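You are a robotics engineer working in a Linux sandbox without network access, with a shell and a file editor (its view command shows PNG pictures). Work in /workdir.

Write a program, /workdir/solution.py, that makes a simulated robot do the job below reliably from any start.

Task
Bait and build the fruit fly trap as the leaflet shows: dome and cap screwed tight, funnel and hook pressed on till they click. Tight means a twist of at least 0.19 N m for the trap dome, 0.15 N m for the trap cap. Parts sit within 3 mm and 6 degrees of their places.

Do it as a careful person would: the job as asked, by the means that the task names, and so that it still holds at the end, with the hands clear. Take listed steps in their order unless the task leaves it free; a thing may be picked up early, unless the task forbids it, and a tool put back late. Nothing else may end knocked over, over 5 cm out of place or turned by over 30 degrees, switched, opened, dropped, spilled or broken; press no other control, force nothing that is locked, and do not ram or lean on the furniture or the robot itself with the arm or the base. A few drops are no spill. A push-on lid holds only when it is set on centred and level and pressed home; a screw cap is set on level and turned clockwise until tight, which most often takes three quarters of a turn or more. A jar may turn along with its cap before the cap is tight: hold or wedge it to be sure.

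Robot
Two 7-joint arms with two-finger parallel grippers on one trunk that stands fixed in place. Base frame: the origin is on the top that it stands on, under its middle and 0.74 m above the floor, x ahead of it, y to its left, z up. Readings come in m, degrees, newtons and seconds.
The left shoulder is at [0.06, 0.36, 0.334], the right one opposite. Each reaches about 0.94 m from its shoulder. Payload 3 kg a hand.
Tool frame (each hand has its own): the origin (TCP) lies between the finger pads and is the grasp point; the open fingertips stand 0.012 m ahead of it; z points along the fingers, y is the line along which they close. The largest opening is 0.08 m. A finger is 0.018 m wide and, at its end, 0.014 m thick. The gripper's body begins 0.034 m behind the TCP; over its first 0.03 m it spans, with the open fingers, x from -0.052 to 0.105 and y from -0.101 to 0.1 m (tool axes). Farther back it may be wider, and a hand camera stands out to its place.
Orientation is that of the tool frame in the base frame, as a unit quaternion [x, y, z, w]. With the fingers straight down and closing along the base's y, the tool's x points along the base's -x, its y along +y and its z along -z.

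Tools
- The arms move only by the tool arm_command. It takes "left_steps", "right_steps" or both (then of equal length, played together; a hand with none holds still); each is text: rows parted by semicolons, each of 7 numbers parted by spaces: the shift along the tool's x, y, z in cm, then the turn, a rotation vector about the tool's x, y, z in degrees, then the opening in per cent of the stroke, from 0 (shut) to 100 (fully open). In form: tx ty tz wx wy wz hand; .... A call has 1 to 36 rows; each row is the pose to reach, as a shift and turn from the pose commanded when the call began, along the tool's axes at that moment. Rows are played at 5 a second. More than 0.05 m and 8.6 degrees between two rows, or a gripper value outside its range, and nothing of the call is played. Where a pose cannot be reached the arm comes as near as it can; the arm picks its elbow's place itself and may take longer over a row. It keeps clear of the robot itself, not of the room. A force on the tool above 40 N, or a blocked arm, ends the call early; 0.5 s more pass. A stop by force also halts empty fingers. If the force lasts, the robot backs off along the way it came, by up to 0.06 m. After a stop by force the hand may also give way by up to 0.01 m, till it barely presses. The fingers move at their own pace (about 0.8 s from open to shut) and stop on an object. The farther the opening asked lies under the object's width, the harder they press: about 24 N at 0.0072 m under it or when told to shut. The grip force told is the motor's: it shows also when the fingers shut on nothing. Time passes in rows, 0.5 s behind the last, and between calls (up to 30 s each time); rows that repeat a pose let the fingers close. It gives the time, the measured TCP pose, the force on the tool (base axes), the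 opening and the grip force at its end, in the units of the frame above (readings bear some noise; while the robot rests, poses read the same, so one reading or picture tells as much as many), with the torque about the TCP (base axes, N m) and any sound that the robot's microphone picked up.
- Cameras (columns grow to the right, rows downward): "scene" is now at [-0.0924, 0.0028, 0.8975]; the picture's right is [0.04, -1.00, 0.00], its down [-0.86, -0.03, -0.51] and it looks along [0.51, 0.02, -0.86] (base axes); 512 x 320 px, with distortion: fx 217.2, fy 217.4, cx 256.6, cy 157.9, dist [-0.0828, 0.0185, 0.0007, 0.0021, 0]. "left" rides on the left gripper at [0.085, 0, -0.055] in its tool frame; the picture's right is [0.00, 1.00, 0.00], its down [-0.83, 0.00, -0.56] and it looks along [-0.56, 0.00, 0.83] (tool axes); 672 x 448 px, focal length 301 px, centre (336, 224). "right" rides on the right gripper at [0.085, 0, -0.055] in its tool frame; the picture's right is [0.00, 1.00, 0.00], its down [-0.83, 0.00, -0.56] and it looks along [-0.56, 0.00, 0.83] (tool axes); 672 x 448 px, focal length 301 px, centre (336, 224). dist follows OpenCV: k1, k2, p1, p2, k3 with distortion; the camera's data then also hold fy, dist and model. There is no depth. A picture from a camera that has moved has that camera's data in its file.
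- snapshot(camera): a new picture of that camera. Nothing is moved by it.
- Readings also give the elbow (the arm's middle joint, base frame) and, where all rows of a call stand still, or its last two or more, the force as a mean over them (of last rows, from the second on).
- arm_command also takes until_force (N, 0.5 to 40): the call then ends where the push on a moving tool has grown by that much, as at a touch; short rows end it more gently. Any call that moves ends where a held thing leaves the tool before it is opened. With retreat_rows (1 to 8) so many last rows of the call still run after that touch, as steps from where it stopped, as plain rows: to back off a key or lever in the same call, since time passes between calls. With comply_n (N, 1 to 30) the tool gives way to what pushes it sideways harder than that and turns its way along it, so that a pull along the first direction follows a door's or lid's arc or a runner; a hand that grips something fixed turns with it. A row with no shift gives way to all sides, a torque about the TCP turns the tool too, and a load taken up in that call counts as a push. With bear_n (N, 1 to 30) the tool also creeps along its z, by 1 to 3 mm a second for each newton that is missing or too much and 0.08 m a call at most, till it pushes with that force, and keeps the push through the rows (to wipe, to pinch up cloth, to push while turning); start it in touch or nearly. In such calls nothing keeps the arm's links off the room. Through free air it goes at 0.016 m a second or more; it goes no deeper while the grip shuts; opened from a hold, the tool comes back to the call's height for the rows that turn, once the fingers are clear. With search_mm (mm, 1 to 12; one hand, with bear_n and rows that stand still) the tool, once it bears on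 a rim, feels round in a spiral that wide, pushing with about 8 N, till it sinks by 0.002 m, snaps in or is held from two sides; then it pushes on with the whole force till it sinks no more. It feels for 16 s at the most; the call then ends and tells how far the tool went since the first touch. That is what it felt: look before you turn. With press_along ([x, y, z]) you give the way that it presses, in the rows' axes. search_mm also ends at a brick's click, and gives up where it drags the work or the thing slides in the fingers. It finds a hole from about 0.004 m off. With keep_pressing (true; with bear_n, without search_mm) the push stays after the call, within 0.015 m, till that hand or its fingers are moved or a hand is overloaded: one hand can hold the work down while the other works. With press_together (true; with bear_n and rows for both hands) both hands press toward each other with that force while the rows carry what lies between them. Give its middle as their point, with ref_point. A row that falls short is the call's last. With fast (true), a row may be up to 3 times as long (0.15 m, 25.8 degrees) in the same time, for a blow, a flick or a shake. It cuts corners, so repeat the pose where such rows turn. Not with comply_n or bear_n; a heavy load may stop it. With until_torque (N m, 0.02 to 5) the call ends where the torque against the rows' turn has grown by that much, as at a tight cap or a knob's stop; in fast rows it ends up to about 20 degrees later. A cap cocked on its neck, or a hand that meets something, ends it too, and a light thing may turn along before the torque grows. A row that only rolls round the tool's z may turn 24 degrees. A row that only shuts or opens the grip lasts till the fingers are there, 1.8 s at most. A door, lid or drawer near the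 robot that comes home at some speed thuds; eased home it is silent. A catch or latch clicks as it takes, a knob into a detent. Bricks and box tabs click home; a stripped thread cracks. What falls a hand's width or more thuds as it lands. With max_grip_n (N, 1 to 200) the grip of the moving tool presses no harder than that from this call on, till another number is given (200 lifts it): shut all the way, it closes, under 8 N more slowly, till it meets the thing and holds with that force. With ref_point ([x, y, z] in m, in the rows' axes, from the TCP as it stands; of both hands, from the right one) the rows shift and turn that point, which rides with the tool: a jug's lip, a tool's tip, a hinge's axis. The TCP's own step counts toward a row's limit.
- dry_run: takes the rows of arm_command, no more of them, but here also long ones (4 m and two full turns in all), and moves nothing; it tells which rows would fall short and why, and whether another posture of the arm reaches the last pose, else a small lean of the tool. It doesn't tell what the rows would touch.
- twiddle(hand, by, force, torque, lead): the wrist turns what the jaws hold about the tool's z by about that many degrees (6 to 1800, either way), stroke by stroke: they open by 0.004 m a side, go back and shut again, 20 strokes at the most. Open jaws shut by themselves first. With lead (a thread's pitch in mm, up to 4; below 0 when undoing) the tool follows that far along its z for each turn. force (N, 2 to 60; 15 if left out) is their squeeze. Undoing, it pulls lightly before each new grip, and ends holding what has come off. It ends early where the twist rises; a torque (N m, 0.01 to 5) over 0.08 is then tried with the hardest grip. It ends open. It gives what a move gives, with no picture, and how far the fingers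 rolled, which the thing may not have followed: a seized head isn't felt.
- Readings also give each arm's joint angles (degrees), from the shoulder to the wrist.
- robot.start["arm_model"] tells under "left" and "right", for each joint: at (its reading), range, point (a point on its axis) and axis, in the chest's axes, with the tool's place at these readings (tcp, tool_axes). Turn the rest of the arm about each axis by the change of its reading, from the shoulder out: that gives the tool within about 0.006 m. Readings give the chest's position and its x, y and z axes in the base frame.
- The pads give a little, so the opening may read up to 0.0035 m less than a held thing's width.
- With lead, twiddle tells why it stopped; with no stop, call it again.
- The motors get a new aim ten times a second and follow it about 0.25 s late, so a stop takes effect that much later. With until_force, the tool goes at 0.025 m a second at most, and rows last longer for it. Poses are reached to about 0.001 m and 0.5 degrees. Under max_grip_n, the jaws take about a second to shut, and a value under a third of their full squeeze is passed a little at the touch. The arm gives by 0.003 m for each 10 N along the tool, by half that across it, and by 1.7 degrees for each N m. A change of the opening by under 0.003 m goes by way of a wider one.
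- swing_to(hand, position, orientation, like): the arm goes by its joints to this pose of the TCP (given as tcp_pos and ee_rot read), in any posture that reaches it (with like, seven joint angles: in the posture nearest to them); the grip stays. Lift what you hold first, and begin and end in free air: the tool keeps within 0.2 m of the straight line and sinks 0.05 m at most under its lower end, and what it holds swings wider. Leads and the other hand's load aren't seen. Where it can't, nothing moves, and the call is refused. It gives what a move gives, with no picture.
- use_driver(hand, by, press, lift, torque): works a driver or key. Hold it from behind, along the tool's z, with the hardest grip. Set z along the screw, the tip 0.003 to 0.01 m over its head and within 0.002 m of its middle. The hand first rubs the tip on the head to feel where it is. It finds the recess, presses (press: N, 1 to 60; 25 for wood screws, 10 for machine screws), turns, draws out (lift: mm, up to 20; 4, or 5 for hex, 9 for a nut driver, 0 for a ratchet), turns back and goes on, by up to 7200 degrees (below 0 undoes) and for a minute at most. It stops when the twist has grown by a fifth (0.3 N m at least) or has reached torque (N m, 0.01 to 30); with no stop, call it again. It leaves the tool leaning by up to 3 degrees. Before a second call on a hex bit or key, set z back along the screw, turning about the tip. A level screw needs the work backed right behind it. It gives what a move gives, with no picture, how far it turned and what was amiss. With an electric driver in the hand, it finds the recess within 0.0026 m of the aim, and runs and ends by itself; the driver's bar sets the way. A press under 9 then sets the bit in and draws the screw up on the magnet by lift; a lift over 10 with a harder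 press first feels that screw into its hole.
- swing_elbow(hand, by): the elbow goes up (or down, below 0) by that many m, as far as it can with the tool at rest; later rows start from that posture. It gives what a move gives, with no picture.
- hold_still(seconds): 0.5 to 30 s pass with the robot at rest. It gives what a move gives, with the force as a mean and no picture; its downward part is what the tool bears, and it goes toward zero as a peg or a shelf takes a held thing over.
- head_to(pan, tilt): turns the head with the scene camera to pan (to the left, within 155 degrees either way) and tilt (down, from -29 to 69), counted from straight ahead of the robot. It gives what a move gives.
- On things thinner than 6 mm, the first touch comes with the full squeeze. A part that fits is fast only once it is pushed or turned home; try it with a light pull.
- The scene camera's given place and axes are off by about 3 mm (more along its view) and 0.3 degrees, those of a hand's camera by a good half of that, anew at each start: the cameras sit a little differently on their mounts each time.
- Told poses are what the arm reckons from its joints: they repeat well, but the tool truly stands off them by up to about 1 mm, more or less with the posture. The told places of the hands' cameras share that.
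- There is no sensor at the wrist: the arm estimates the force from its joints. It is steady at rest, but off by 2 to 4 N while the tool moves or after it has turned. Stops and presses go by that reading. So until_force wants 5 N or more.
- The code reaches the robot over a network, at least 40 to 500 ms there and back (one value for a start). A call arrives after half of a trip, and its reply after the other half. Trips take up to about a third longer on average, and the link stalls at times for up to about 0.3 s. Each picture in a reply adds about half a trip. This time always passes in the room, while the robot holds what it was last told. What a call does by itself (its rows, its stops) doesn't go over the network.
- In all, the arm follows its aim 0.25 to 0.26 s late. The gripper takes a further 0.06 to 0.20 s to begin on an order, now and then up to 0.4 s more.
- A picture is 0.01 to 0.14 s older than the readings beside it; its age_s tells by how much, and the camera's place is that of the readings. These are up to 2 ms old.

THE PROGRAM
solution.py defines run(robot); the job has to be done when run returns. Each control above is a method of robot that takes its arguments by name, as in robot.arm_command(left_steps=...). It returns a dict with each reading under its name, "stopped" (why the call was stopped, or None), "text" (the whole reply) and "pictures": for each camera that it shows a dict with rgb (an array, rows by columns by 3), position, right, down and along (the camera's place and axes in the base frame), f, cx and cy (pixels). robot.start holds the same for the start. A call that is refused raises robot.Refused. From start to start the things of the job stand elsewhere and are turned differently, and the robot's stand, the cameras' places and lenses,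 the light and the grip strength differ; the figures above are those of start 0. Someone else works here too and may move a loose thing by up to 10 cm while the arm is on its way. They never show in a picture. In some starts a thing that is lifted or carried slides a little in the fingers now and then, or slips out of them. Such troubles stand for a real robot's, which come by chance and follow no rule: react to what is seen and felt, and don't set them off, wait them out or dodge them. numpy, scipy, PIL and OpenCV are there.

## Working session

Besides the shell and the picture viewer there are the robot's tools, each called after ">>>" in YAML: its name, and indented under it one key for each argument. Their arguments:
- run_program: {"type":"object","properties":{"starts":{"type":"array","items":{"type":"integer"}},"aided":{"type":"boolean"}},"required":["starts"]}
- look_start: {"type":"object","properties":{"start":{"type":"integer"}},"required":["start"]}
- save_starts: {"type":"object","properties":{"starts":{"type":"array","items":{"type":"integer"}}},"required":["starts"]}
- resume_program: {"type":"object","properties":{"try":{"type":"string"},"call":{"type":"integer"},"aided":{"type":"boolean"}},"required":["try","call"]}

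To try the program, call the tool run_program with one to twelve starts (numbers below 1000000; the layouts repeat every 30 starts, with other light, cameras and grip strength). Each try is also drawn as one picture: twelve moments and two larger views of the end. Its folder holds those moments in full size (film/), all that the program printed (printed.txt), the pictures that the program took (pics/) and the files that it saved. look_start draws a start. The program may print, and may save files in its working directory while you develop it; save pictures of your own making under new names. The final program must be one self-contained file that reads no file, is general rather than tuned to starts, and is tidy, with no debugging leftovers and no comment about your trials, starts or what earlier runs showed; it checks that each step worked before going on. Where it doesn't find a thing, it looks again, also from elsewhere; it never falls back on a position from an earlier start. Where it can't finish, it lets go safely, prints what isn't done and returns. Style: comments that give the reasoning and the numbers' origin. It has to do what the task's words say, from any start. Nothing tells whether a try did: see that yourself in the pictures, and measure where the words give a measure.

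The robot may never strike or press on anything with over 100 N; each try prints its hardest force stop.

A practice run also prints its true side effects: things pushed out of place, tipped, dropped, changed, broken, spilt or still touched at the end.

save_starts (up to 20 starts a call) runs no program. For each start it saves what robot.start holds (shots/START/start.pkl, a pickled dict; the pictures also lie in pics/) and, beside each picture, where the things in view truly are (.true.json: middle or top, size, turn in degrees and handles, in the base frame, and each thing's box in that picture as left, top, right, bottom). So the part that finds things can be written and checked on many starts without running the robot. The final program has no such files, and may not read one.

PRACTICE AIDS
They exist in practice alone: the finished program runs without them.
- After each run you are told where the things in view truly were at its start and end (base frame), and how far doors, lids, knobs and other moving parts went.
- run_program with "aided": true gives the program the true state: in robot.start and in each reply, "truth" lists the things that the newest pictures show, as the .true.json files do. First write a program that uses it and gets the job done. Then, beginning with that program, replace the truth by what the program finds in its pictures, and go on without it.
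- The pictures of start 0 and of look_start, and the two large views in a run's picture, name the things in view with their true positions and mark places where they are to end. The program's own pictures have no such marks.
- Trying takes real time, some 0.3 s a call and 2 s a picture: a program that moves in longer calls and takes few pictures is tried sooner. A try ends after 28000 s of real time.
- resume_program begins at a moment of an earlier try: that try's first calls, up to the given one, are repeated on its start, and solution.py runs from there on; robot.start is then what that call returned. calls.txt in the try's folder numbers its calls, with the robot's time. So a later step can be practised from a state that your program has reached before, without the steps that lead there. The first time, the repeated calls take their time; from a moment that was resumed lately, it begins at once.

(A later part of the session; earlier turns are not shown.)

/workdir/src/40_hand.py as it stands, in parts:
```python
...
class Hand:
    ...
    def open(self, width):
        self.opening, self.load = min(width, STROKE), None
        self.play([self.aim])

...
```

```bash
cd /workdir && sed -n '/^220 /,/^392 /p' runs/025_start31/debug.txt | sed -E 's/  +/ /g; s/\[ /[/g' | cut -c1-200; echo; sed -n '/stick is in/,/cap is in/p' runs/025_start16/debug.txt | sed -E 's/  +/ /g; s/\[ /[/g' | cut -c1-170
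```

```text
220 v33 352s over cap 0.00 [325.6 -209.8 8. ] ERR[-6.4 -54.8 0. ] yaw 0.00 pitch 0.00 74.60
220 v33 352s PRINT The cap: it is not where it was.
222 v33 355s unwind left [67.4, 25.1, -2.5, 109.4, 1.6, 45.4, 64.1]
225 v33 363s unwound [45.6, -17.1, 0.1, 130.0, 0.3, 67.2, -45.2]
234 v36 376s measure cap 0.19 [325.7 -147.6 21.1] tilt 93 ERR[3.1 -9. -7. ] 135.16
238 v37 398s scan cap 0.80 [331.9 -153.8 8. ] ERR[-0.1 1.2 0. ] True
247 v40 410s measure cap 0.81 [331.9 -154.2 8. ] ERR[-0.1 0.8 0. ] -0.23
254 v42 438s guide dome 0.65 [344.6 39.7 50.2] ERR[0.1 0.6 0.1]
254 v42 438s guide basket 0.80 [345.5 39.4 100.3] ERR[0.2 0.4 0.3]
258 v43 444s over cap 0.81 [331.9 -154.1 8. ] ERR[-0.1 0.9 0. ] yaw -30.00 pitch 0.00 74.60
263 v44 452s at cap 0.78 [331. -153.8 8. ] ERR[-1. 1.2 0. ] [-0.9 0.3 0. ]
264 v44 454s gap -0.40
267 v45 460s held cap 0.79 [345.8 39.4 153.1] ERR[-0.2 0.4 0.1] [0.3 -0.2 0. ] [0.79, 0.79, 0.8]
274 v45 469s down True 128.30
275 v46 469s held cap 0.84 [346.4 38.4 135.9] ERR[0.4 0.4 -0.1] ttilt 2 [1.1 -0.5 -0.4] [0.8, 0.84, 0.86]
279 v46 478s screw 95 0.01
285 v46 490s screw 190 -0.01
291 v46 502s screw 285 -0.03
297 v46 514s screw 380 -0.05
303 v46 526s screw 475 0.01
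309 v46 538s screw 525 -0.03
315 v46 549s screw 575 -0.01
321 v46 560s screw 625 0.04
327 v46 571s screw 675 0.02
333 v46 582s screw 725 0.03
339 v46 593s screw 775 0.03
345 v46 604s screw 825 0.03
351 v46 616s screw 875 0.05
357 v46 626s screw 925 -0.01
363 v46 637s screw 975 -0.03
365 v46 641s PRINT The cap: it does not get tight.
367 v46 645s unwind left [22.9, -10.7, 26.1, 148.9, 7.0, 41.1, 13.8]
370 v46 650s unwound [44.2, -17.1, 1.4, 130.2, 0.8, 66.9, -45.9]
376 v48 657s seated cap 0.14 [346.7 47.3 135.5] ERR[-3.4 -3.5 -1.5] ttilt 7 [1.3 7.7 7.5] 0.71
379 v49 660s scan cap 0.34 [403.7 75.7 8. ] ERR[53.7 24.7 -129. ] ttilt 7 True
379 v49 660s scan cap 0.51 [425.6 49.8 41.2] tilt 137 ERR[86.7 5.4 -128.8] ttilt 7 False
388 v51 682s ! ['stopped in row 4 (left hand): the force on the tool passed its limit at 45 N (the readings are from after the stop); the commanded pose is now the measured one']
388 v51 682s PRINT The cap: the left arm stopped: stopped in row 4 (left hand): the force on the tool passed its limit at 45 N (the readings are from after the stop); the commanded pose is now the mea
390 v51 685s unwind left [17.0, -2.4, 22.1, 145.8, -11.1, 28.5, -150.8]
393 v51 692s unwound [44.1, -17.1, 1.6, 129.9, 0.5, 67.2, -45.2]
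404 v54 707s measure cap 0.11 [434.7 80.4 30.3] tilt 90 ERR[-60.3 -86.5 -61.6] ttilt 78 -133.07
408 v55 732s scan cap 0.26 [514.4 171.4 8. ] ERR[12.4 12.4 -26. ] ttilt 96 True
408 v55 732s scan cap 0.51 [497.9 167. 30.3] tilt 90 ERR[14.9 8.7 -22.6] ttilt 96 False
418 v58 753s measure cap 0.61 [482.7 156.9 55.5] tilt 98 ERR[-0.6 0.5 -0. ] ttilt 96 157.23
424 v60 773s guide dome 0.09 [343.4 42.8 46.5] ERR[-104.8 -109.6 31.4] ttilt 96
424 v60 773s guide basket 0.00 [347.8 37.2 102. ] tilt 6 ERR[-133.3 -117.5 72.9] ttilt 96
424 v60 773s PRINT The cap: the dome is not seen in its place.
426 v60 778s unwind left [2.1, -19.3, 40.7, 142.3, 26.0, 58.4, 57.4]
429 v60 783s unwound [44.2, -17.2, 1.5, 130.1, 0.5, 67.0, -45.4]
433 v61 789s scan cap 0.25 [503.8 159.6 8. ] ERR[1.8 0.6 -26. ] ttilt 96 True
433 v61 789s scan cap 0.42 [490.9 159.9 30.3] tilt 90 ERR[7.7 3.5 -22.6] ttilt 96 False
443 v64 814s measure cap 0.62 [482.6 157.1 55.8] tilt 98 ERR[-0.7 0.5 0.2] ttilt 96 175.44
449 v66 838s guide dome 0.08 [343. 43. 47.6] ERR[-104.8 -109.4 32.5] ttilt 96
449 v66 838s guide basket 0.00 [346.4 36.4 99.9] tilt 5 ERR[-133.7 -117.9 70.8] ttilt 96
449 v66 838s PRINT The cap: the dome is not seen in its place.
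451 v66 843s unwind left [31.7, -14.9, 11.9, 142.7, 15.5, 55.7, 65.7]
454 v66 849s unwound [42.4, -17.1, 3.2, 130.0, 1.0, 67.0, -46.0]
458 v67 855s scan cap 0.26 [503.9 159.9 8. ] ERR[1.9 0.9 -26. ] ttilt 96 True
458 v67 855s scan cap 0.44 [491.3 161.8 30.3] tilt 90 ERR[8.1 5.1 -22.6] ttilt 96 False
468 v70 879s measure cap 0.63 [482.7 157.1 55.3] tilt 97 ERR[-0.6 0.7 -0.2] ttilt 96 178.33
474 v72 902s guide dome 0.08 [343.5 40.7 49.8] ERR[-105.1 -111.2 34.7] ttilt 96
474 v72 902s guide basket 0.00 [345.5 36.7 102. ] tilt 4 ERR[-134.3 -117.8 72.9] ttilt 96
474 v72 902s PRINT The cap: the dome is not seen in its place.
476 v72 907s unwind left [32.1, -14.9, 11.7, 142.8, 15.2, 55.7, 66.1]
479 v72 912s unwound [42.8, -17.2, 2.8, 130.0, 1.1, 67.1, -45.7]
483 v73 918s scan cap 0.26 [503.7 159.6 8. ] ERR[1.7 0.6 -26. ] ttilt 96 True
483 v73 918s scan cap 0.33 [499.7 152.3 41.2] tilt 137 ERR[-0.8 6.1 -25.8] ttilt 96 False
486 v74 935s scan cap 0.28 [508.2 148.2 8. ] ERR[6.2 -10.8 -26. ] ttilt 96 True
486 v74 935s scan cap 0.63 [486.5 150.7 30.3] tilt 90 ERR[3.2 -4.9 -22.6] ttilt 96 False
496 v77 967s measure cap 0.37 [494.2 157.3 38.3] tilt 16 ERR[-3. 0.2 3.6] ttilt 96 0.86
499 v78 987s scan cap 0.27 [478.8 149.4 8. ] ERR[-23.2 -9.6 -26. ] ttilt 96 True
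499 v78 987s scan cap 0.34 [483.5 131.9 30.3] tilt 90 ERR[-22.7 -8.6 -22.6] ttilt 96 False
505 v79 1011s scan cap 0.15 [561. 281.1 8. ] ERR[59. 122.1 -26. ] ttilt 96 True
505 v79 1011s scan cap 0.44 [562.7 258.4 30.3] tilt 90 ERR[58.9 118.3 -22.6] ttilt 96 False
516 v82 1035s measure cap 0.23 [584.6 259.2 22.3] tilt 90 ERR[82.7 119.2 -30.6] ttilt 96 89.64
519 v83 1052s scan cap 0.21 [516.1 136. 8. ] ERR[14.1 -23. -26. ] ttilt 96 True
519 v83 1052s scan cap 0.43 [502.6 142.1 30.3] tilt 90 ERR[19.1 -12.6 -22.6] ttilt 96 False
529 v86 1074s measure cap 0.61 [483. 156.8 55. ] tilt 96 ERR[-0.3 0.5 0.2] ttilt 96 -177.47
535 v88 1096s guide dome 0.09 [343.6 40.1 48.6] ERR[-104.6 -111.3 33.5] ttilt 96
535 v88 1096s guide basket 0.00 [347.1 37.4 101.7] tilt 4 ERR[-133.4 -117.5 72.6] ttilt 96
535 v88 1096s PRINT The cap: the dome is not seen in its place.
537 v88 1100s unwind left [-4.3, -21.2, 46.5, 141.8, 28.8, 59.9, 55.3]
540 v88 1106s unwound [44.0, -17.1, 1.6, 130.0, 0.9, 67.1, -45.6]
544 v89 1112s scan cap 0.26 [503.3 159.8 8. ] ERR[1.3 0.8 -26. ] ttilt 96 True
544 v89 1112s scan cap 0.42 [490.9 161.4 30.3] tilt 90 ERR[7.8 4.9 -22.6] ttilt 96 False
554 v92 1138s measure cap 0.38 [488.9 158.9 66.6] tilt 147 ERR[-2.9 0.3 -2.4] ttilt 96 131.06
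557 v93 1156s scan cap 0.22 [510.3 138.6 8. ] ERR[8.3 -20.4 -26. ] ttilt 96 True
557 v93 1156s scan cap 0.63 [486.3 150.7 30.3] tilt 90 ERR[3.1 -5.1 -22.6] ttilt 96 False
567 v96 1182s measure cap 0.37 [494.4 157.2 38.3] tilt 13 ERR[-3.8 0.2 3.8] ttilt 96 -7.36
570 v97 1202s scan cap 0.30 [478.7 148.9 8. ] ERR[-23.3 -10.1 -26. ] ttilt 96 True
570 v97 1202s scan cap 0.37 [483.8 131.7 30.3] tilt 90 ERR[-22.2 -8.7 -22.6] ttilt 96 False
576 v98 1230s scan cap 0.16 [558.7 280.5 8. ] ERR[56.7 121.5 -26. ] ttilt 96 True
576 v98 1230s scan cap 0.44 [563.2 258.3 30.3] tilt 90 ERR[59.3 118.2 -22.6] ttilt 96 False
587 v101 1256s measure cap 0.23 [583.8 259.5 22.3] tilt 90 ERR[81.9 119.5 -30.6] ttilt 96 89.69
590 v102 1273s scan cap 0.23 [519.4 155.9 8. ] ERR[17.4 -3.1 -26. ] ttilt 96 True
590 v102 1273s scan cap 0.41 [502.2 145.9 30.3] tilt 90 ERR[18.3 -7.4 -22.6] ttilt 96 False
600 v105 1296s measure cap 0.61 [482.9 156.8 55.2] tilt 96 ERR[-0.4 0.4 0.2] ttilt 96 -176.35
606 v107 1321s guide dome 0.08 [343.4 41. 50. ] ERR[-104.7 -111. 34.9] ttilt 96
606 v107 1321s guide basket 0.00 [344.9 35.2 101.6] tilt 5 ERR[-134.7 -118.6 72.5] ttilt 96
606 v107 1321s PRINT The cap: the dome is not seen in its place.
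608 v107 1325s unwind left [-5.9, -21.8, 48.0, 141.6, 29.4, 60.5, 54.7]
611 v107 1330s unwound [44.2, -17.2, 1.5, 130.1, 0.6, 67.1, -45.5]
615 v108 1336s scan cap 0.27 [503.1 159.4 8. ] ERR[1.1 0.4 -26. ] ttilt 96 True
615 v108 1336s scan cap 0.43 [490.8 160.1 30.3] tilt 90 ERR[7.6 3.5 -22.6] ttilt 96 False
625 v111 1360s measure cap 0.38 [489.2 159.2 66.6] tilt 148 ERR[-2.6 0.7 -2.4] ttilt 96 130.98
628 v112 1378s scan cap 0.21 [510.7 138.4 8. ] ERR[8.7 -20.6 -26. ] ttilt 96 True
628 v112 1378s scan cap 0.65 [486.7 150.3 30.3] tilt 90 ERR[3.4 -5.4 -22.6] ttilt 96 False
638 v115 1406s measure cap 0.37 [494.6 157.6 38.2] tilt 13 ERR[-3.4 0.3 3.7] ttilt 96 1.07
641 v116 1422s scan cap 0.27 [479. 151.3 8. ] ERR[-23. -7.7 -26. ] ttilt 96 True
641 v116 1422s scan cap 0.44 [501.8 153.7 30.3] tilt 90 ERR[-19.1 -7. -22.6] ttilt 96 False
652 v119 1449s measure cap 0.29 [477.9 157. 57.2] tilt 112 ERR[-6.6 0.1 -2.8] ttilt 96 175.54
658 v120 1477s scan cap 0.15 [165.8 338.5 8. ] ERR[-336.2 179.5 -26. ] ttilt 96 True
658 v120 1477s scan cap 0.44 [561.8 258.1 30.3] tilt 90 ERR[58. 118.1 -22.6] ttilt 96 False
669 v123 1500s measure cap 0.23 [584.4 259.4 22.3] tilt 90 ERR[82.4 119.4 -30.6] ttilt 96 89.96
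672 v124 1514s scan cap 0.20 [525.1 139.5 8. ] ERR[23.1 -19.5 -26. ] ttilt 96 True
672 v124 1514s scan cap 0.43 [515.2 147.9 30.3] tilt 90 ERR[25.7 3.2 -22.6] ttilt 96 False
682 v127 1535s measure cap 0.19 [511.1 178.5 33.2] tilt 137 ERR[15.3 8.3 -33.8] ttilt 96 119.09
685 v128 1549s scan cap 0.30 [516.7 139.6 8. ] ERR[14.7 -19.4 -26. ] ttilt 96 True
685 v128 1549s scan cap 0.34 [501.2 153.5 30.3] tilt 90 ERR[13. -18.6 -22.6] ttilt 96 False
688 v129 1561s scan cap 0.44 [529.1 176.2 8. ] ERR[27.1 17.2 -26. ] ttilt 96 True
698 v132 1573s measure cap 0.30 [503.4 159.3 46.8] tilt 152 ERR[10.4 1. -23. ] ttilt 96 -152.27
698 v132 1573s scan cap 0.26 [509.9 -75.6 41.2] tilt 137 ERR[-5. -235.2 -25.8] ttilt 96 False
708 v135 1609s measure cap 0.00 [345. 39.7 8. ] ERR[-157. -119.3 -26. ] ttilt 96 -0.00
711 v136 1628s scan cap 0.18 [508.5 117.9 8. ] ERR[6.5 -41.1 -26. ] ttilt 96 True
711 v136 1628s scan cap 0.24 [536.8 126.6 30.3] tilt 90 ERR[25.7 -15.7 -22.6] ttilt 96 False
714 v137 1641s scan cap 0.17 [514.3 145.5 8. ] ERR[12.3 -13.5 -26. ] ttilt 96 True
714 v137 1641s scan cap 0.30 [524.3 -97.2 30.3] tilt 90 ERR[40.4 -261.7 -22.6] ttilt 96 False
718 v138 1661s scan cap 0.16 [165.9 385.7 8. ] ERR[-336.1 226.7 -26. ] ttilt 96 True
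718 v138 1661s scan cap 0.31 [533. 540.2 41.2] tilt 137 ERR[41.3 388.9 -25.8] ttilt 96 False
721 v139 1676s scan cap 0.26 [482.5 511.6 8. ] ERR[-19.5 352.6 -26. ] ttilt 96 True
721 v139 1676s scan cap 0.52 [466.8 489. 30.3] tilt 90 ERR[-35.3 349. -22.6] ttilt 96 False
731 v142 1703s measure cap 0.14 [509.4 528. 33.2] tilt 137 ERR[-4.1 363.4 -33.8] ttilt 96 26.14
734 v143 1725s scan cap 0.19 [165.3 395.5 8. ] ERR[-336.7 236.5 -26. ] ttilt 96 True
734 v143 1725s scan cap 0.49 [344. 489.4 30.3] tilt 90 ERR[-158.1 349.4 -22.6] ttilt 96 False
739 v144 1745s dry [346.6 501.9 111. ] tilt 170 left hand would fall short: row 11 (row 11: the arm would meet the robot's body; short by 0.059 m and 0.0 degrees; another posture of the arm reaches th
745 v146 1754s measure cap 0.20 [334.6 483.6 26.9] tilt 73 ERR[-167.5 342.9 -20.7] ttilt 96 90.11
748 v147 1775s scan cap 0.10 [527.6 -180.8 8. ] ERR[25.6 -339.8 -26. ] ttilt 96 True
748 v147 1775s scan cap 0.38 [537.5 -159.5 30.3] tilt 90 ERR[34.3 -337.4 -22.6] ttilt 96 False
751 v148 1788s scan cap 0.16 [169.3 -298.3 8. ] ERR[-332.7 -457.3 -26. ] ttilt 96 True
751 v148 1788s scan cap 0.58 [150.5 -289. 41.2] tilt 137 ERR[-340. -442.3 -25.8] ttilt 96 False
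752 v148 1788s dry [167.7 -287.4 107.9] tilt 170 left hand would fall short: row 6, 7, 8, 9, 10 (row 6: the arm would meet the other arm; short by 0.009 m and 3.0 degrees; no clear posture reaches the
753 v148 1788s dry [169. -284.6 107.9] tilt 170 left hand would fall short: row 8, 9, 10, 11 (row 8: the arm would meet the other arm; short by 0.027 m and 11.0 degrees; no clear posture reaches the l
754 v148 1788s dry [165.5 -289.4 107.9] tilt 170 left hand would fall short: row 5, 6, 7, 8 (row 5: the arm would meet the other arm; short by 0.046 m and 9.0 degrees; no clear posture reaches the las
755 v148 1788s dry [168.9 -281.5 107.9] tilt 170 left hand would fall short: row 10, 11, 12, 13 (row 10: the arm would meet the other arm; short by 0.017 m and 9.0 degrees; no clear posture reaches th
756 v148 1788s dry [162.5 -290.3 107.9] tilt 170 left hand would fall short: row 6, 7, 8, 9 (row 6: the arm would meet the other arm; short by 0.039 m and 4.0 degrees; no clear posture reaches the las
757 v148 1788s dry [158.9 -289.6 107.9] tilt 170 left hand would fall short: row 6, 7, 8, 9 (row 6: the arm would meet the other arm; short by 0.023 m and 1.0 degrees; no clear posture reaches the las
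758 v148 1788s dry [154.5 -277.7 144.4] tilt 170 left hand would fall short: row 6, 7, 8, 9, 10 (row 6: the arm would meet the other arm; short by 0.011 m and 3.0 degrees; no clear posture reaches the
759 v148 1788s dry [152.8 -281.5 144.4] tilt 170 left hand would fall short: row 7, 8, 9, 10, 11 (row 7: the arm would meet the other arm; short by 0.007 m and 3.0 degrees; no clear posture reaches th
760 v148 1788s dry [157.5 -275.1 144.4] tilt 170 left hand would fall short: row 5, 6, 7, 8 (row 5: the arm would meet the other arm; short by 0.04 m and 8.0 degrees; no clear posture reaches the last
761 v148 1788s dry [152.9 -285.5 144.4] tilt 170 left hand would fall short: row 10, 11, 12, 13 (row 10: the arm would meet the other arm; short by 0.028 m and 14.0 degrees; no clear posture reaches t
762 v148 1788s dry [161.4 -273.9 144.4] tilt 170 left hand would fall short: row 5, 6, 7, 8 (row 5: the arm would meet the other arm; short by 0.03 m and 3.0 degrees; no clear posture reaches the last
763 v148 1788s dry [166.1 -274.8 144.4] tilt 170 left hand would fall short: row 6, 7, 8 (row 6: the arm would meet the other arm; short by 0.094 m and 0.0 degrees; no clear posture reaches the last p
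764 v148 1788s dry [141.2 -268.1 180.8] tilt 170 left hand would fall short: row 6, 7, 8, 9, 10 (row 6: the arm would meet the other arm; short by 0.012 m and 3.0 degrees; no clear posture reaches the
765 v148 1788s dry [136.7 -278.3 180.8] tilt 170 left hand would fall short: row 7, 8, 9, 10, 11 (row 7: the arm would meet the other arm; short by 0.021 m and 8.0 degrees; no clear posture reaches th
766 v148 1788s dry [149.5 -260.7 180.8] tilt 170 left hand would fall short: row 5, 6, 7, 8 (row 5: the arm would meet the other arm; short by 0.041 m and 8.0 degrees; no clear posture reaches the las
767 v148 1788s dry [137. -289.5 180.8] tilt 170 left hand would fall short: row 9, 10, 11, 12, 13 (row 9: the arm would meet the other arm; short by 0.008 m and 4.0 degrees; no clear posture reaches t
768 v148 1788s dry [160.2 -257.5 180.8] tilt 170 left hand would fall short: row 5, 6, 7, 8 (row 5: the arm would meet the other arm; short by 0.02 m and 2.0 degrees; no clear posture reaches the last
769 v148 1788s dry [173.3 -260.1 180.8] tilt 170 left hand would fall short: row 6 (row 6: the arm would meet the other arm; short by 0.029 m and 0.0 degrees; another posture of the arm reaches the la
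770 v148 1788s dry [121.2 -253.6 235.6] tilt 170 left hand would fall short: row 6, 7, 8, 9, 10 (row 6: the arm would meet the other arm; short by 0.011 m and 3.0 degrees; no clear posture reaches the
771 v148 1788s dry [112.5 -273.6 235.6] tilt 170 left hand would fall short: row 7, 8, 9, 10, 11 (row 7: the arm would meet the other arm; short by 0.032 m and 11.0 degrees; no clear posture reaches t
< truncated lines 161-262 >
...ld fall short: row 5, 6, 7, 8, 9, 10 (row 5: the arm would meet the other arm; short by 0.011 m and 5.0 degrees; no clear posture reaches 
888 v154 1864s dry [150.9 -329.7 111. ] tilt 170 left hand would fall short: row 5, 6, 7, 8, 9, 10 (row 5: the arm would meet the other arm; short by 0.022 m and 12.0 degrees; no clear posture reaches
889 v154 1864s dry [139.9 -321.2 111. ] tilt 170 left hand would fall short: row 6, 7, 8, 9, 10, 11, 12 (row 6: the arm would meet the other arm; short by 0.008 m and 6.0 degrees; no clear posture rea
890 v154 1864s dry [151.9 -317.1 147.5] tilt 170 left hand would fall short: row 4, 5, 6, 7 (row 4: the arm would meet the other arm; short by 0.042 m and 8.0 degrees; no clear posture reaches the las
891 v154 1864s dry [148.2 -315.4 147.5] tilt 170 left hand would fall short: row 3, 4, 5, 6, 7 (row 3: the arm would meet the other arm; short by 0.016 m and 4.0 degrees; no clear posture reaches the 
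892 v154 1864s dry [154.5 -320.2 147.5] tilt 170 left hand would fall short: row 4, 5, 6, 7, 8 (row 4: the arm would meet the other arm; short by 0.024 m and 8.0 degrees; no clear posture reaches the 
893 v154 1864s dry [144.1 -315.4 147.5] tilt 170 left hand would fall short: row 5, 6, 7, 8, 9 (row 5: the arm would meet the other arm; short by 0.025 m and 9.0 degrees; no clear posture reaches the 
894 v154 1864s dry [155.5 -324.2 147.5] tilt 170 left hand would fall short: row 6, 7, 8, 9, 10 (row 6: the arm would meet the other arm; short by 0.021 m and 10.0 degrees; no clear posture reaches th
895 v154 1864s dry [139.8 -317.6 147.5] tilt 170 left hand would fall short: row 5, 6, 7, 8, 9, 10 (row 5: the arm would meet the other arm; short by 0.022 m and 12.0 degrees; no clear posture reaches
896 v154 1864s dry [154.4 -328.9 147.5] tilt 170 left hand would fall short: row 6, 7, 8, 9, 10, 11, 12 (row 6: the arm would meet the other arm; short by 0.008 m and 5.0 degrees; no clear posture rea
897 v154 1864s dry [161.9 -304.1 184. ] tilt 170 left hand would fall short: row 4, 5, 6, 7 (row 4: the arm would meet the other arm; short by 0.02 m and 5.0 degrees; no clear posture reaches the last
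898 v154 1864s dry [151.8 -299.4 184. ] tilt 170 left hand would fall short: row 4, 5, 6, 7 (row 4: the arm would meet the other arm; short by 0.027 m and 7.0 degrees; no clear posture reaches the las
899 v154 1864s dry [169.1 -312.7 184. ] tilt 170 left hand would fall short: row 5, 6, 7, 8 (row 5: the arm would meet the other arm; short by 0.023 m and 8.0 degrees; no clear posture reaches the las
900 v154 1864s dry [140.7 -299.3 184. ] tilt 170 left hand would fall short: row 5, 6, 7, 8, 9 (row 5: the arm would meet the other arm; short by 0.022 m and 9.0 degrees; no clear posture reaches the 
901 v154 1864s dry [171.9 -323.5 184. ] tilt 170 left hand would fall short: row 6, 7, 8, 9, 10 (row 6: the arm would meet the other arm; short by 0.007 m and 4.0 degrees; no clear posture reaches the
902 v154 1864s dry [128.8 -305.4 184. ] tilt 170 left hand would fall short: row 5, 6, 7, 8, 9, 10 (row 5: the arm would meet the other arm; short by 0.023 m and 13.0 degrees; no clear posture reaches
903 v154 1864s dry [168.9 -336.6 184. ] tilt 170 left hand would fall short: row 7, 8, 9, 10, 11, 12 (row 7: the arm would meet the other arm; short by 0.017 m and 12.0 degrees; no clear posture reach
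904 v154 1864s dry [177. -284.7 238.7] tilt 170 left hand would fall short: row 5 (row 5: the arm would meet the other arm; short by 0.025 m and 0.0 degrees; another posture of the arm reaches the las
905 v154 1864s dry [157.3 -275.3 238.7] tilt 170 left hand would fall short: row 4, 5, 6, 7 (row 4: the arm would meet the other arm; short by 0.012 m and 4.0 degrees; no clear posture reaches the las
906 v154 1864s dry [191. -301.5 238.7] tilt 170 left hand would fall short: row 6, 7, 8 (row 6: the arm would meet the other arm; short by 0.035 m and 0.0 degrees; no clear posture reaches the last po
907 v154 1864s dry [135.5 -275.2 238.7] tilt 170 left hand would fall short: row 5, 6, 7, 8, 9 (row 5: the arm would meet the other arm; short by 0.017 m and 8.0 degrees; no clear posture reaches the 
908 v154 1864s dry [196.5 -322.6 238.7] tilt 170 left hand would fall short: row 8, 9, 10 (row 8: the arm would meet the other arm; short by 0.06 m and 1.0 degrees; no clear posture reaches the last p
909 v154 1864s dry [112.3 -287.1 238.7] tilt 170 left hand would fall short: row 4, 5, 6, 7, 8, 9, 10 (row 4: the arm would meet the other arm; short by 0.004 m and 2.0 degrees; no clear posture reach
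910 v154 1864s dry [190.7 -348.1 238.7] tilt 170 left hand would fall short: row 7, 8, 9, 10, 11, 12 (row 7: the arm would meet the other arm; short by 0.006 m and 4.0 degrees; no clear posture reache
911 v154 1864s dry [163.1 -302.6 106.5] tilt 165 left hand would fall short: row 3, 4, 5, 6 (row 3: the arm would meet the other arm; short by 0.003 m and 0.0 degrees; another posture of the arm reach
912 v154 1864s dry [152.3 -297.5 106.5] tilt 165 left hand would fall short: row 4, 5, 6 (row 4: the arm would meet the other arm; short by 0.091 m and 0.0 degrees; no clear posture reaches the last p
913 v154 1864s dry [170.8 -311.9 106.5] tilt 165 left hand would fall short: row 5, 6 (row 5: the arm would meet the other arm; short by 0.08 m and 0.0 degrees; another posture of the arm reaches the 
914 v154 1864s dry [140.3 -297.4 106.5] tilt 165 left hand would fall short: row 4, 5, 6, 7 (row 4: the arm would meet the other arm; short by 0.028 m and 10.0 degrees; no clear posture reaches the la
915 v154 1864s dry [173.8 -323.5 106.5] tilt 165 left hand would fall short: row 6, 7, 8 (row 6: the arm would meet the other arm; short by 0.089 m and 1.0 degrees; no clear posture reaches the last p
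916 v154 1864s dry [127.5 -304. 106.5] tilt 165 left hand would fall short: row 5, 6, 7, 8, 9 (row 5: the arm would meet the other arm; short by 0.024 m and 13.0 degrees; no clear posture reaches the 
917 v154 1864s dry [170.6 -337.4 106.5] tilt 165 left hand would fall short: row 6, 7, 8, 9, 10 (row 6: the arm would meet the other arm; short by 0.012 m and 8.0 degrees; no clear posture reaches the
921 v155 1870s dry [140.5 -320.2 111. ] tilt 170 left hand would fall short: row 3, 4, 5, 6, 7, 8, 9, 10, 11, 12 (row 3: the arm would meet the other arm; short by 0.003 m and 5.0 degrees; no clear po
922 v155 1870s dry [139.2 -323. 111. ] tilt 170 left hand would fall short: row 3, 4, 5, 6, 7, 8, 9, 10 (row 3: the arm would meet the other arm; short by 0.01 m and 12.0 degrees; no clear posture rea
923 v155 1870s dry [142.9 -318.2 111. ] tilt 170 left hand would fall short: row 3, 4, 5, 6, 7, 8, 9, 10, 11, 12, 13 (row 3: the arm would meet the other arm; short by 0.002 m and 3.0 degrees; no clea
924 v155 1870s dry [139.2 -326. 111. ] tilt 170 left hand would fall short: row 3, 4, 5, 6, 7, 8, 9 (row 3: the arm would meet the other arm; short by 0.015 m and 12.0 degrees; no clear posture reache
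925 v155 1870s dry [145.9 -317.5 111. ] tilt 170 left hand would fall short: row 4, 5, 6, 7, 8, 9, 10, 11, 12, 13, 14, 15 (row 4: the arm would meet the other arm; short by 0.003 m and 9.0 degrees; no
926 v155 1870s dry [140.9 -329.3 111. ] tilt 170 left hand would fall short: row 2, 3, 4, 5, 6, 7 (row 2: the arm would meet the other arm; short by 0.016 m and 6.0 degrees; no clear posture reaches t
927 v155 1870s dry [153.5 -330.3 147.5] tilt 170 left hand would fall short: row 5, 6, 7, 8, 9, 10, 11, 12 (row 5: the arm would meet the other arm; short by 0.005 m and 8.0 degrees; no clear posture 
928 v155 1870s dry [155.3 -326.6 147.5] tilt 170 left hand would fall short: row 4, 5, 6, 7, 8, 9, 10 (row 4: the arm would meet the other arm; short by 0.005 m and 6.0 degrees; no clear posture reach
929 v155 1870s dry [150.4 -332.9 147.5] tilt 170 left hand would fall short: row 5, 6, 7, 8, 9, 10, 11, 12, 13 (row 5: the arm would meet the other arm; short by 0.007 m and 14.0 degrees; no clear pos
930 v155 1870s dry [155.3 -322.5 147.5] tilt 170 left hand would fall short: row 4, 5, 6, 7, 8, 9 (row 4: the arm would meet the other arm; short by 0.013 m and 12.0 degrees; no clear posture reaches 
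931 v155 1870s dry [146.5 -333.9 147.5] tilt 170 left hand would fall short: row 5, 6, 7, 8, 9, 10, 11, 12, 13, 14, 15 (row 5: the arm would meet the other arm; short by 0.004 m and 8.0 degrees; no cl
932 v155 1870s dry [153.1 -318.2 147.5] tilt 170 left hand would fall short: row 3, 4, 5, 6, 7 (row 3: the arm would meet the other arm; short by 0.016 m and 8.0 degrees; no clear posture reaches the 
933 v155 1870s dry [166.5 -340.3 184. ] tilt 170 left hand would fall short: row 5, 6, 7, 8, 9, 10, 11, 12 (row 5: the arm would meet the other arm; short by 0.003 m and 5.0 degrees; no clear posture 
934 v155 1870s dry [171.3 -330.2 184. ] tilt 170 left hand would fall short: row 5, 6, 7, 8, 9, 10 (row 5: the arm would meet the other arm; short by 0.008 m and 11.0 degrees; no clear posture reaches
935 v155 1870s dry [157.9 -347.5 184. ] tilt 170 left hand would fall short: row 5, 6, 7, 8, 9, 10, 11, 12, 13 (row 5: the arm would meet the other arm; short by 0.006 m and 11.0 degrees; no clear pos
936 v155 1870s dry [171.3 -319.1 184. ] tilt 170 left hand would fall short: row 5, 6, 7, 8, 9 (row 5: the arm would meet the other arm; short by 0.01 m and 11.0 degrees; no clear posture reaches the 
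937 v155 1870s dry [147.1 -350.3 184. ] tilt 170 left hand would fall short: row 5, 6, 7, 8, 9, 10, 11, 12, 13, 14, 15 (row 5: the arm would meet the other arm; short by 0.005 m and 9.0 degrees; no cl
938 v155 1870s dry [165.2 -307.2 184. ] tilt 170 left hand would fall short: row 4, 5, 6, 7 (row 4: the arm would meet the other arm; short by 0.012 m and 10.0 degrees; no clear posture reaches the la
939 v155 1870s dry [185.9 -355.4 238.7] tilt 170 left hand would fall short: row 6, 7, 8, 9, 10, 11, 12 (row 6: the arm would meet the other arm; short by 0.008 m and 10.0 degrees; no clear posture re
940 v155 1870s dry [195.3 -335.7 238.7] tilt 170 left hand would fall short: row 6, 7, 8, 9, 10 (row 6: the arm would meet the other arm; short by 0.005 m and 6.0 degrees; no clear posture reaches the
941 v155 1870s dry [169.1 -369.4 238.7] tilt 170 left hand would fall short: row 5, 6, 7, 8, 9, 10, 11, 12, 13 (row 5: the arm would meet the other arm; short by 0.005 m and 7.0 degrees; no clear post
942 v155 1870s dry [195.4 -313.9 238.7] tilt 170 left hand would fall short: row 7, 8, 9 (row 7: the arm would meet the other arm; short by 0.054 m and 0.0 degrees; no clear posture reaches the last p
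943 v155 1870s dry [148. -374.9 238.7] tilt 170 left hand would fall short: row 5, 6, 7, 8, 9, 10, 11, 12, 13, 14, 15 (row 5: the arm would meet the other arm; short by 0.006 m and 8.0 degrees; no cle
944 v155 1870s dry [183.5 -290.7 238.7] tilt 170 left hand would fall short: row 6, 7 (row 6: the arm would meet the other arm; short by 0.041 m and 0.0 degrees; another posture of the arm reaches the
945 v155 1870s dry [168. -341.5 106.5] tilt 165 left hand would fall short: row 4, 5, 6, 7, 8, 9, 10 (row 4: the arm would meet the other arm; short by 0.005 m and 7.0 degrees; no clear posture reache
946 v155 1870s dry [173.1 -330.7 106.5] tilt 165 left hand would fall short: row 4, 5, 6, 7, 8, 9 (row 4: the arm would meet the other arm; short by 0.003 m and 3.0 degrees; no clear posture reaches t
947 v155 1870s dry [158.8 -349.2 106.5] tilt 165 left hand would fall short: row 4, 5, 6, 7, 8, 9, 10, 11, 12 (row 4: the arm would meet the other arm; short by 0.002 m and 3.0 degrees; no clear postu
948 v155 1870s dry [173.2 -318.7 106.5] tilt 165 left hand would fall short: row 4, 5, 6 (row 4: the arm would meet the other arm; short by 0.013 m and 13.0 degrees; another posture of the arm reaches
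949 v155 1870s dry [147.2 -352.2 106.5] tilt 165 left hand would fall short: row 4, 5, 6, 7, 8, 9, 10, 11, 12, 13 (row 4: the arm would meet the other arm; short by 0.007 m and 12.0 degrees; no clear 
950 v155 1870s dry [166.6 -305.9 106.5] tilt 165 left hand would fall short: row 2, 3, 4 (row 2: the arm would meet the other arm; short by 0.023 m and 8.0 degrees; another posture of the arm reaches 
951 v155 1870s dry [191.9 -360.1 132.6] tilt 165 left hand would fall short: row 6, 7, 8, 9, 10 (row 6: the arm would meet the other arm; short by 0.016 m and 17.0 degrees; no clear posture reaches th
952 v155 1870s dry [202.7 -337.4 132.6] tilt 165 left hand would fall short: row 7 (row 7: the arm would meet the other arm; short by 0.04 m and 0.0 degrees; another posture of the arm reaches the las
955 v156 1877s measure cap 0.41 [134.8 -311.2 20.7] tilt 136 ERR[-356.3 -462.8 -45.9] ttilt 96 -145.17
958 v157 1893s scan cap 0.12 [176.3 -388.4 8. ] ERR[-325.7 -547.4 -26. ] ttilt 96 True
958 v157 1893s scan cap 0.33 [154.8 -277.6 30.3] tilt 90 ERR[-364.9 -443.7 -22.6] ttilt 96 False
961 v158 1902s scan cap 0.22 [158.7 -422.4 8. ] ERR[-343.3 -581.4 -26. ] ttilt 96 True
961 v158 1902s scan cap 0.38 [155.8 -413. 41.2] tilt 137 ERR[-333.8 -575.4 -25.8] ttilt 96 False
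961 v158 1902s PRINT Stopping, as the cap is nowhere to be seen. Not done: cap, hook.
963 v158 1916s unwind left [-81.8, -48.9, 134.4, 68.3, 21.5, 59.4, -143.1]
966 v158 1925s unwound [43.8, -17.1, 2.0, 130.0, 0.4, 67.1, -45.3]

221 v32 347s PRINT The stick is in place.
221 v32 347s joints left [50.6, -7.5, -6.1, 147.4, 13.3, 43.1, 66.4]
221 v32 347s guide dome 0.63 [345.2 40.9 50.8] ERR[0.5 -0.1 0.7]
221 v32 347s guide basket 0.83 [345.4 40.7 101.2] ERR[0.1 -0. 1.2]
225 v33 352s over cap 0.77 [325.1 -210.2 8. ] ERR[0.1 -0.2 -0. ] yaw 0.00 pitch 0.00 74.60
231 v34 361s at cap 0.78 [324.6 -210.2 8. ] ERR[-0.4 -0.2 -0. ] [-0.4 0. 0. ]
232 v34 363s gap -0.10
236 v35 370s held cap 0.80 [344.6 41. 155.2] ERR[-0.4 0. -0.8] [0.3 -0.1 0. ] [0.8, 0.8, 0.81]
245 v35 381s down False 124.00
249 v35 388s screw 95 0.04
255 v35 400s screw 190 0.00
261 v35 412s screw 285 -0.01
267 v35 424s screw 380 -0.01
273 v35 436s screw 475 0.30
279 v35 447s screw 500 0.39
289 v37 459s seated cap 0.82 [344.9 40.9 128.9] ERR[-0.2 -0.1 0.9] [-0.5 -0.2 0.9] 0.11
289 v37 459s PRINT The cap: it is not seen down in its place.
291 v37 462s unwind left [38.4, -16.1, 5.4, 142.0, 12.9, 57.2, 67.9]
294 v37 468s unwound [44.7, -17.2, 1.1, 130.0, 0.2, 67.1, -45.2]
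300 v39 475s seated cap 0.80 [345.2 40.9 128.5] ERR[0.2 -0.1 0.5] [-0.1 1.1 0.5] 0.17
300 v39 475s guide dome 0.64 [345.6 40.8 50.2] ERR[0.5 -0.2 0.1]
300 v39 475s guide basket 0.95 [344.1 41. 99.4] ERR[-0.6 0. -0.6]
303 v40 481s over cap 0.82 [345.1 41.1 128.5] ERR[0.1 0.1 0.5] yaw -53.24 pitch 0.00 64.60
308 v41 489s at cap 0.78 [344.6 41.6 128.5] ERR[-0.4 0.6 0.5] [-0.5 0.5 0. ]
309 v41 491s gap -0.40
313 v41 498s screw 95 0.44
319 v41 511s screw 190 0.42
325 v41 522s screw 215 0.33
335 v43 533s seated cap 0.82 [345.2 40.7 128.1] ERR[0.1 -0.3 0.1] [0.2 -0.1 0.1] 0.22
335 v43 533s PRINT The cap is in place.
```

```bash
cd /workdir && cat > dev/downs.py <<'E'
import glob,re,collections,sys
T=collections.defaultdict(list);F=collections.defaultdict(list);S=collections.defaultdict(list)
for d in sorted(glob.glob('/workdir/runs/0*')):
    if int(d.split('/')[-1][:3])<int(sys.argv[1]): continue
    cur=None;got=False
    for l in open(d+'/debug.txt'):
        w=l.split()
        if len(w)>4 and w[3]=='held': cur=w[4]; got=False
        if len(w)>4 and w[3]=='down': (T if w[4]=='True' else F)[cur].append(float(w[5]))
        if len(w)>4 and w[3]=='screw' and float(w[5])>.22 and not got: S[cur].append(int(w[4])); got=True
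for k in F|T: print(k,'free n',len(F[k]),(min(F[k]),max(F[k])) if F[k] else '','touch',sorted(round(x,1) for x in T[k]))
for k in S: print(k,collections.Counter(S[k]))
E
python dev/downs.py 18; grep -A14 "held cap" runs/025_start32/debug.txt | grep -E "down|screw|held" | head -14| cut -c1-120; grep -E "tablet" runs/025_start37/debug.txt | grep -E "seated|PRINT" | cut -c1-150
```

```text
funnel free n 30 (17.6, 19.5) touch [19.6, 25.8, 26.3, 26.3, 26.4, 27.1, 27.2]
tablet free n 26 (6.78, 8.51) touch [6.6, 7.5, 7.7, 7.7]
dome free n 19 (44.7, 45.8) touch [45.1, 45.1, 45.1, 45.2, 45.3, 45.3, 45.3, 45.5, 45.7, 45.9]
basket free n 28 (92.6, 93.66) touch []
stick free n 27 (110.2, 111.6) touch []
cap free n 22 (123.7, 125.2) touch [124.5, 128.0, 128.1, 128.3, 128.4, 128.6, 128.8, 129.1, 129.6]
hook free n 20 (3.05, 149.1) touch []
dome Counter({285: 18, 335: 11})
cap Counter({475: 17, 525: 6, 575: 2})
237 v35 418s held cap 0.79 [345.6  40.9 154.1] ERR[-0.4 -0.1  0.1] [ 0.1 -0.   0. ] [0.79, 0.8, 0.8]
247 v35 431s down True 129.60
248 v36 431s held cap 0.80 [346.7  41.  137.6] ERR[-0.3 -0.  -0.4] [0.2 0.  0. ] [0.8, 0.84, 0.84]
254 v36 440s down True 128.60
260 v36 448s down True 128.00
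266 v36 455s down False 125.20
270 v36 464s screw 95 0.02
276 v36 477s screw 190 -0.06
282 v36 490s screw 285 -0.02
288 v36 503s screw 380 -0.17
294 v36 516s screw 475 0.16
300 v36 529s screw 525 0.08
306 v36 541s screw 575 0.44
312 v36 552s screw 600 0.43
82 v14 138s seated tablet 0.64 [310.3  40.3  15.9] ERR[ 0.3 -0.7  3.9] [ 0.8 -0.1  3.9] 0.00
82 v14 138s PRINT The tablet: it is not seen down in its place.
93 v16 155s seated tablet 0.62 [310.5  40.7   9. ] ERR[ 0.5 -0.3 -3. ] [ 1.4 -0.1 -3. ] 0.00
93 v16 155s seated tablet 0.71 [310.1  41.4  12.1] ERR[0.1 0.4 0.1] [0.4 1.1 0.1] 0.00
93 v16 155s PRINT The tablet is in place.
```

```bash
cd /workdir && grep -B4 -A8 "did not close" runs/025_start34/debug.txt | sed -E 's/  +/ /g; s/\[ /[/g' | cut -c1-150; for p in funnel tablet dome basket stick cap hook; do echo $p $(grep -h -A1 " at $p" runs/025*/debug.txt | grep gap | awk '{print $5}' | sort -n); done; grep -h " held " runs/025*/debug.txt | python -c "
import sys,re
for l in sys.stdin:
    d=[float(x) for x in re.findall(r'\[([^\]]*)\]',l)[2].split()]
    if max(map(abs,d))>1.8 or 'tilt' in l: print(re.sub(' +',' ',l)[:140].strip())"
```

```text
159 v22 259s guide dome 0.64 [345.3 40.1 49.8] ERR[0.3 -0.1 -0.3]
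163 v23 264s over basket 0.87 [305.2 -110.3 8. ] ERR[0.2 -0.3 0. ] yaw 15.00 pitch 0.00 59.20
167 v24 269s at basket 0.80 [304.5 -110.7 8. ] ERR[-0.5 -0.7 0. ] [-0.7 -0.4 0. ]
168 v24 271s gap 5.80
169 v24 272s PRINT The basket: the fingers did not close on it.
171 v24 275s unwind left [59.9, 15.8, 2.5, 131.6, -1.0, 32.6, 78.3]
174 v24 283s unwound [45.3, -17.1, 0.5, 130.0, 0.2, 67.2, -45.2]
183 v27 295s measure basket 0.78 [305.1 -110.6 8. ] ERR[0.1 0.4 0. ] -0.66
190 v29 321s guide dome 0.61 [345.2 40.2 49.9] ERR[0.1 0.1 -0.2]
194 v30 326s over basket 0.84 [305.5 -110.7 8. ] ERR[0.5 0.3 0. ] yaw 15.00 pitch 0.00 59.20
200 v31 333s at basket 0.85 [304.6 -111. 8. ] ERR[-0.4 0. 0. ] [-0.9 -0.3 0. ]
201 v31 334s gap -1.00
204 v32 340s held basket 0.85 [345.4 39.9 151.1] ERR[-0.6 -0.1 0.1] [-0.3 -0.3 0. ] [0.85, 0.86, 0.87]
funnel -1.20 -1.10 -1.10 -1.10 -1.10 -1.00 -1.00 -0.90 -0.70 -0.60 -0.60 0.10
tablet -1.00 -0.80 -0.80 -0.80 -0.80 -0.80 -0.70 -0.70 -0.70 -0.70 -0.70 -0.70
dome -0.10 -0.10 -0.10 -0.10 0.00 0.00 0.00 0.00 0.00 0.00 0.00 0.20
basket -1.10 -1.10 -1.00 -1.00 -1.00 -1.00 -1.00 -1.00 -1.00 -0.90 -0.90 -0.90 5.80
stick -1.20 -1.20 -1.10 -1.10 -1.10 -1.00 -1.00 -1.00 -1.00 -1.00 -1.00 -1.00
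cap -0.40 -0.40 -0.10 -0.10 -0.10 -0.10 -0.10 -0.10 0.00 0.00 0.00 0.10 0.20
hook -0.10 0.00 0.00 0.00 0.00 0.00 0.10 0.10 0.10 0.10 0.20
33 v7 72s held funnel 0.73 [344.4 40.4 76.8] ERR[-0.6 0.5 -1.2] ttilt 1 [0.1 0.6 0. ] [0.73, 0.73, 0.7]
204 v30 325s held stick 0.77 [344.1 41.2 163.9] ERR[0. 0.1 0.4] ttilt 2 [-0. 0.5 0. ] [0.77, 0.78, 0.76]
188 v30 302s held stick 0.76 [344.5 40.8 163.8] ERR[-1.4 -0.2 0.3] ttilt 1 [-0.2 0.4 0. ] [0.76, 0.78, 0.78]
162 v25 306s held basket 0.81 [345.4 38.7 152. ] ERR[ 0.5 -0.4 -0. ] ttilt 1 [ 0.1 -0.2 0. ] [0.81, 0.82, 0.83]
33 v7 70s held funnel 0.78 [345.9 40. 76.7] ERR[ 0.9 0. -0.3] ttilt 1 [0.7 0.5 0. ] [0.78, 0.78, 0.78]
30 v7 69s held funnel 0.79 [345.6 40.6 76.4] ERR[-0.4 -0.4 -0.6] ttilt 1 [0.9 0.7 0. ] [0.79, 0.8, 0.75]
275 v46 469s held cap 0.84 [346.4 38.4 135.9] ERR[ 0.4 0.4 -0.1] ttilt 2 [ 1.1 -0.5 -0.4] [0.8, 0.84, 0.86]
30 v7 73s held funnel 0.72 [346.4 41.9 76.2] ERR[-0.6 -0.1 -0.8] ttilt 1 [1.3 1.8 0. ] [0.72, 0.72, 0.74]
202 v30 363s held stick 0.91 [345.1 40.5 163.9] ERR[ 0.1 0.4 -0.6] ttilt 1 [ 0.2 -0. 0. ] [0.91, 0.92, 0.91]
361 v46 650s held hook 0.81 [344.4 41. 179.5] ERR[-0.5 -0. -0.8] ttilt 1 [-0.3 0. 0. ] [0.81, 0.81, 0.83]
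33 v7 76s held funnel 0.78 [346.6 39.6 75.7] ERR[-0.4 -0.4 -0.3] ttilt 1 [1.7 0. 0. ] [0.78, 0.79, 0.78]
33 v7 70s held funnel 0.72 [341.9 36.2 75.1] ERR[ 0.9 0.2 -0.9] ttilt 1 [-3.4 -3.8 -0.5] [0.32, 0.72, 0.72]
203 v30 396s held stick 0.84 [345.2 39.9 163.5] ERR[-0.8 0.8 -0. ] ttilt 1 [0.2 0.1 0. ] [0.84, 0.87, 0.81]
202 v30 316s held stick 0.84 [346.5 40.6 163.1] ERR[-0.5 -0.4 -0.4] ttilt 1 [0.5 0.1 0. ] [0.84, 0.87, 0.86]
33 v7 70s held funnel 0.79 [344.4 40.2 75.5] ERR[ 0.4 0.2 -0.5] ttilt 1 [ 0.5 0. -0.5] [0.72, 0.79, 0.75]
```

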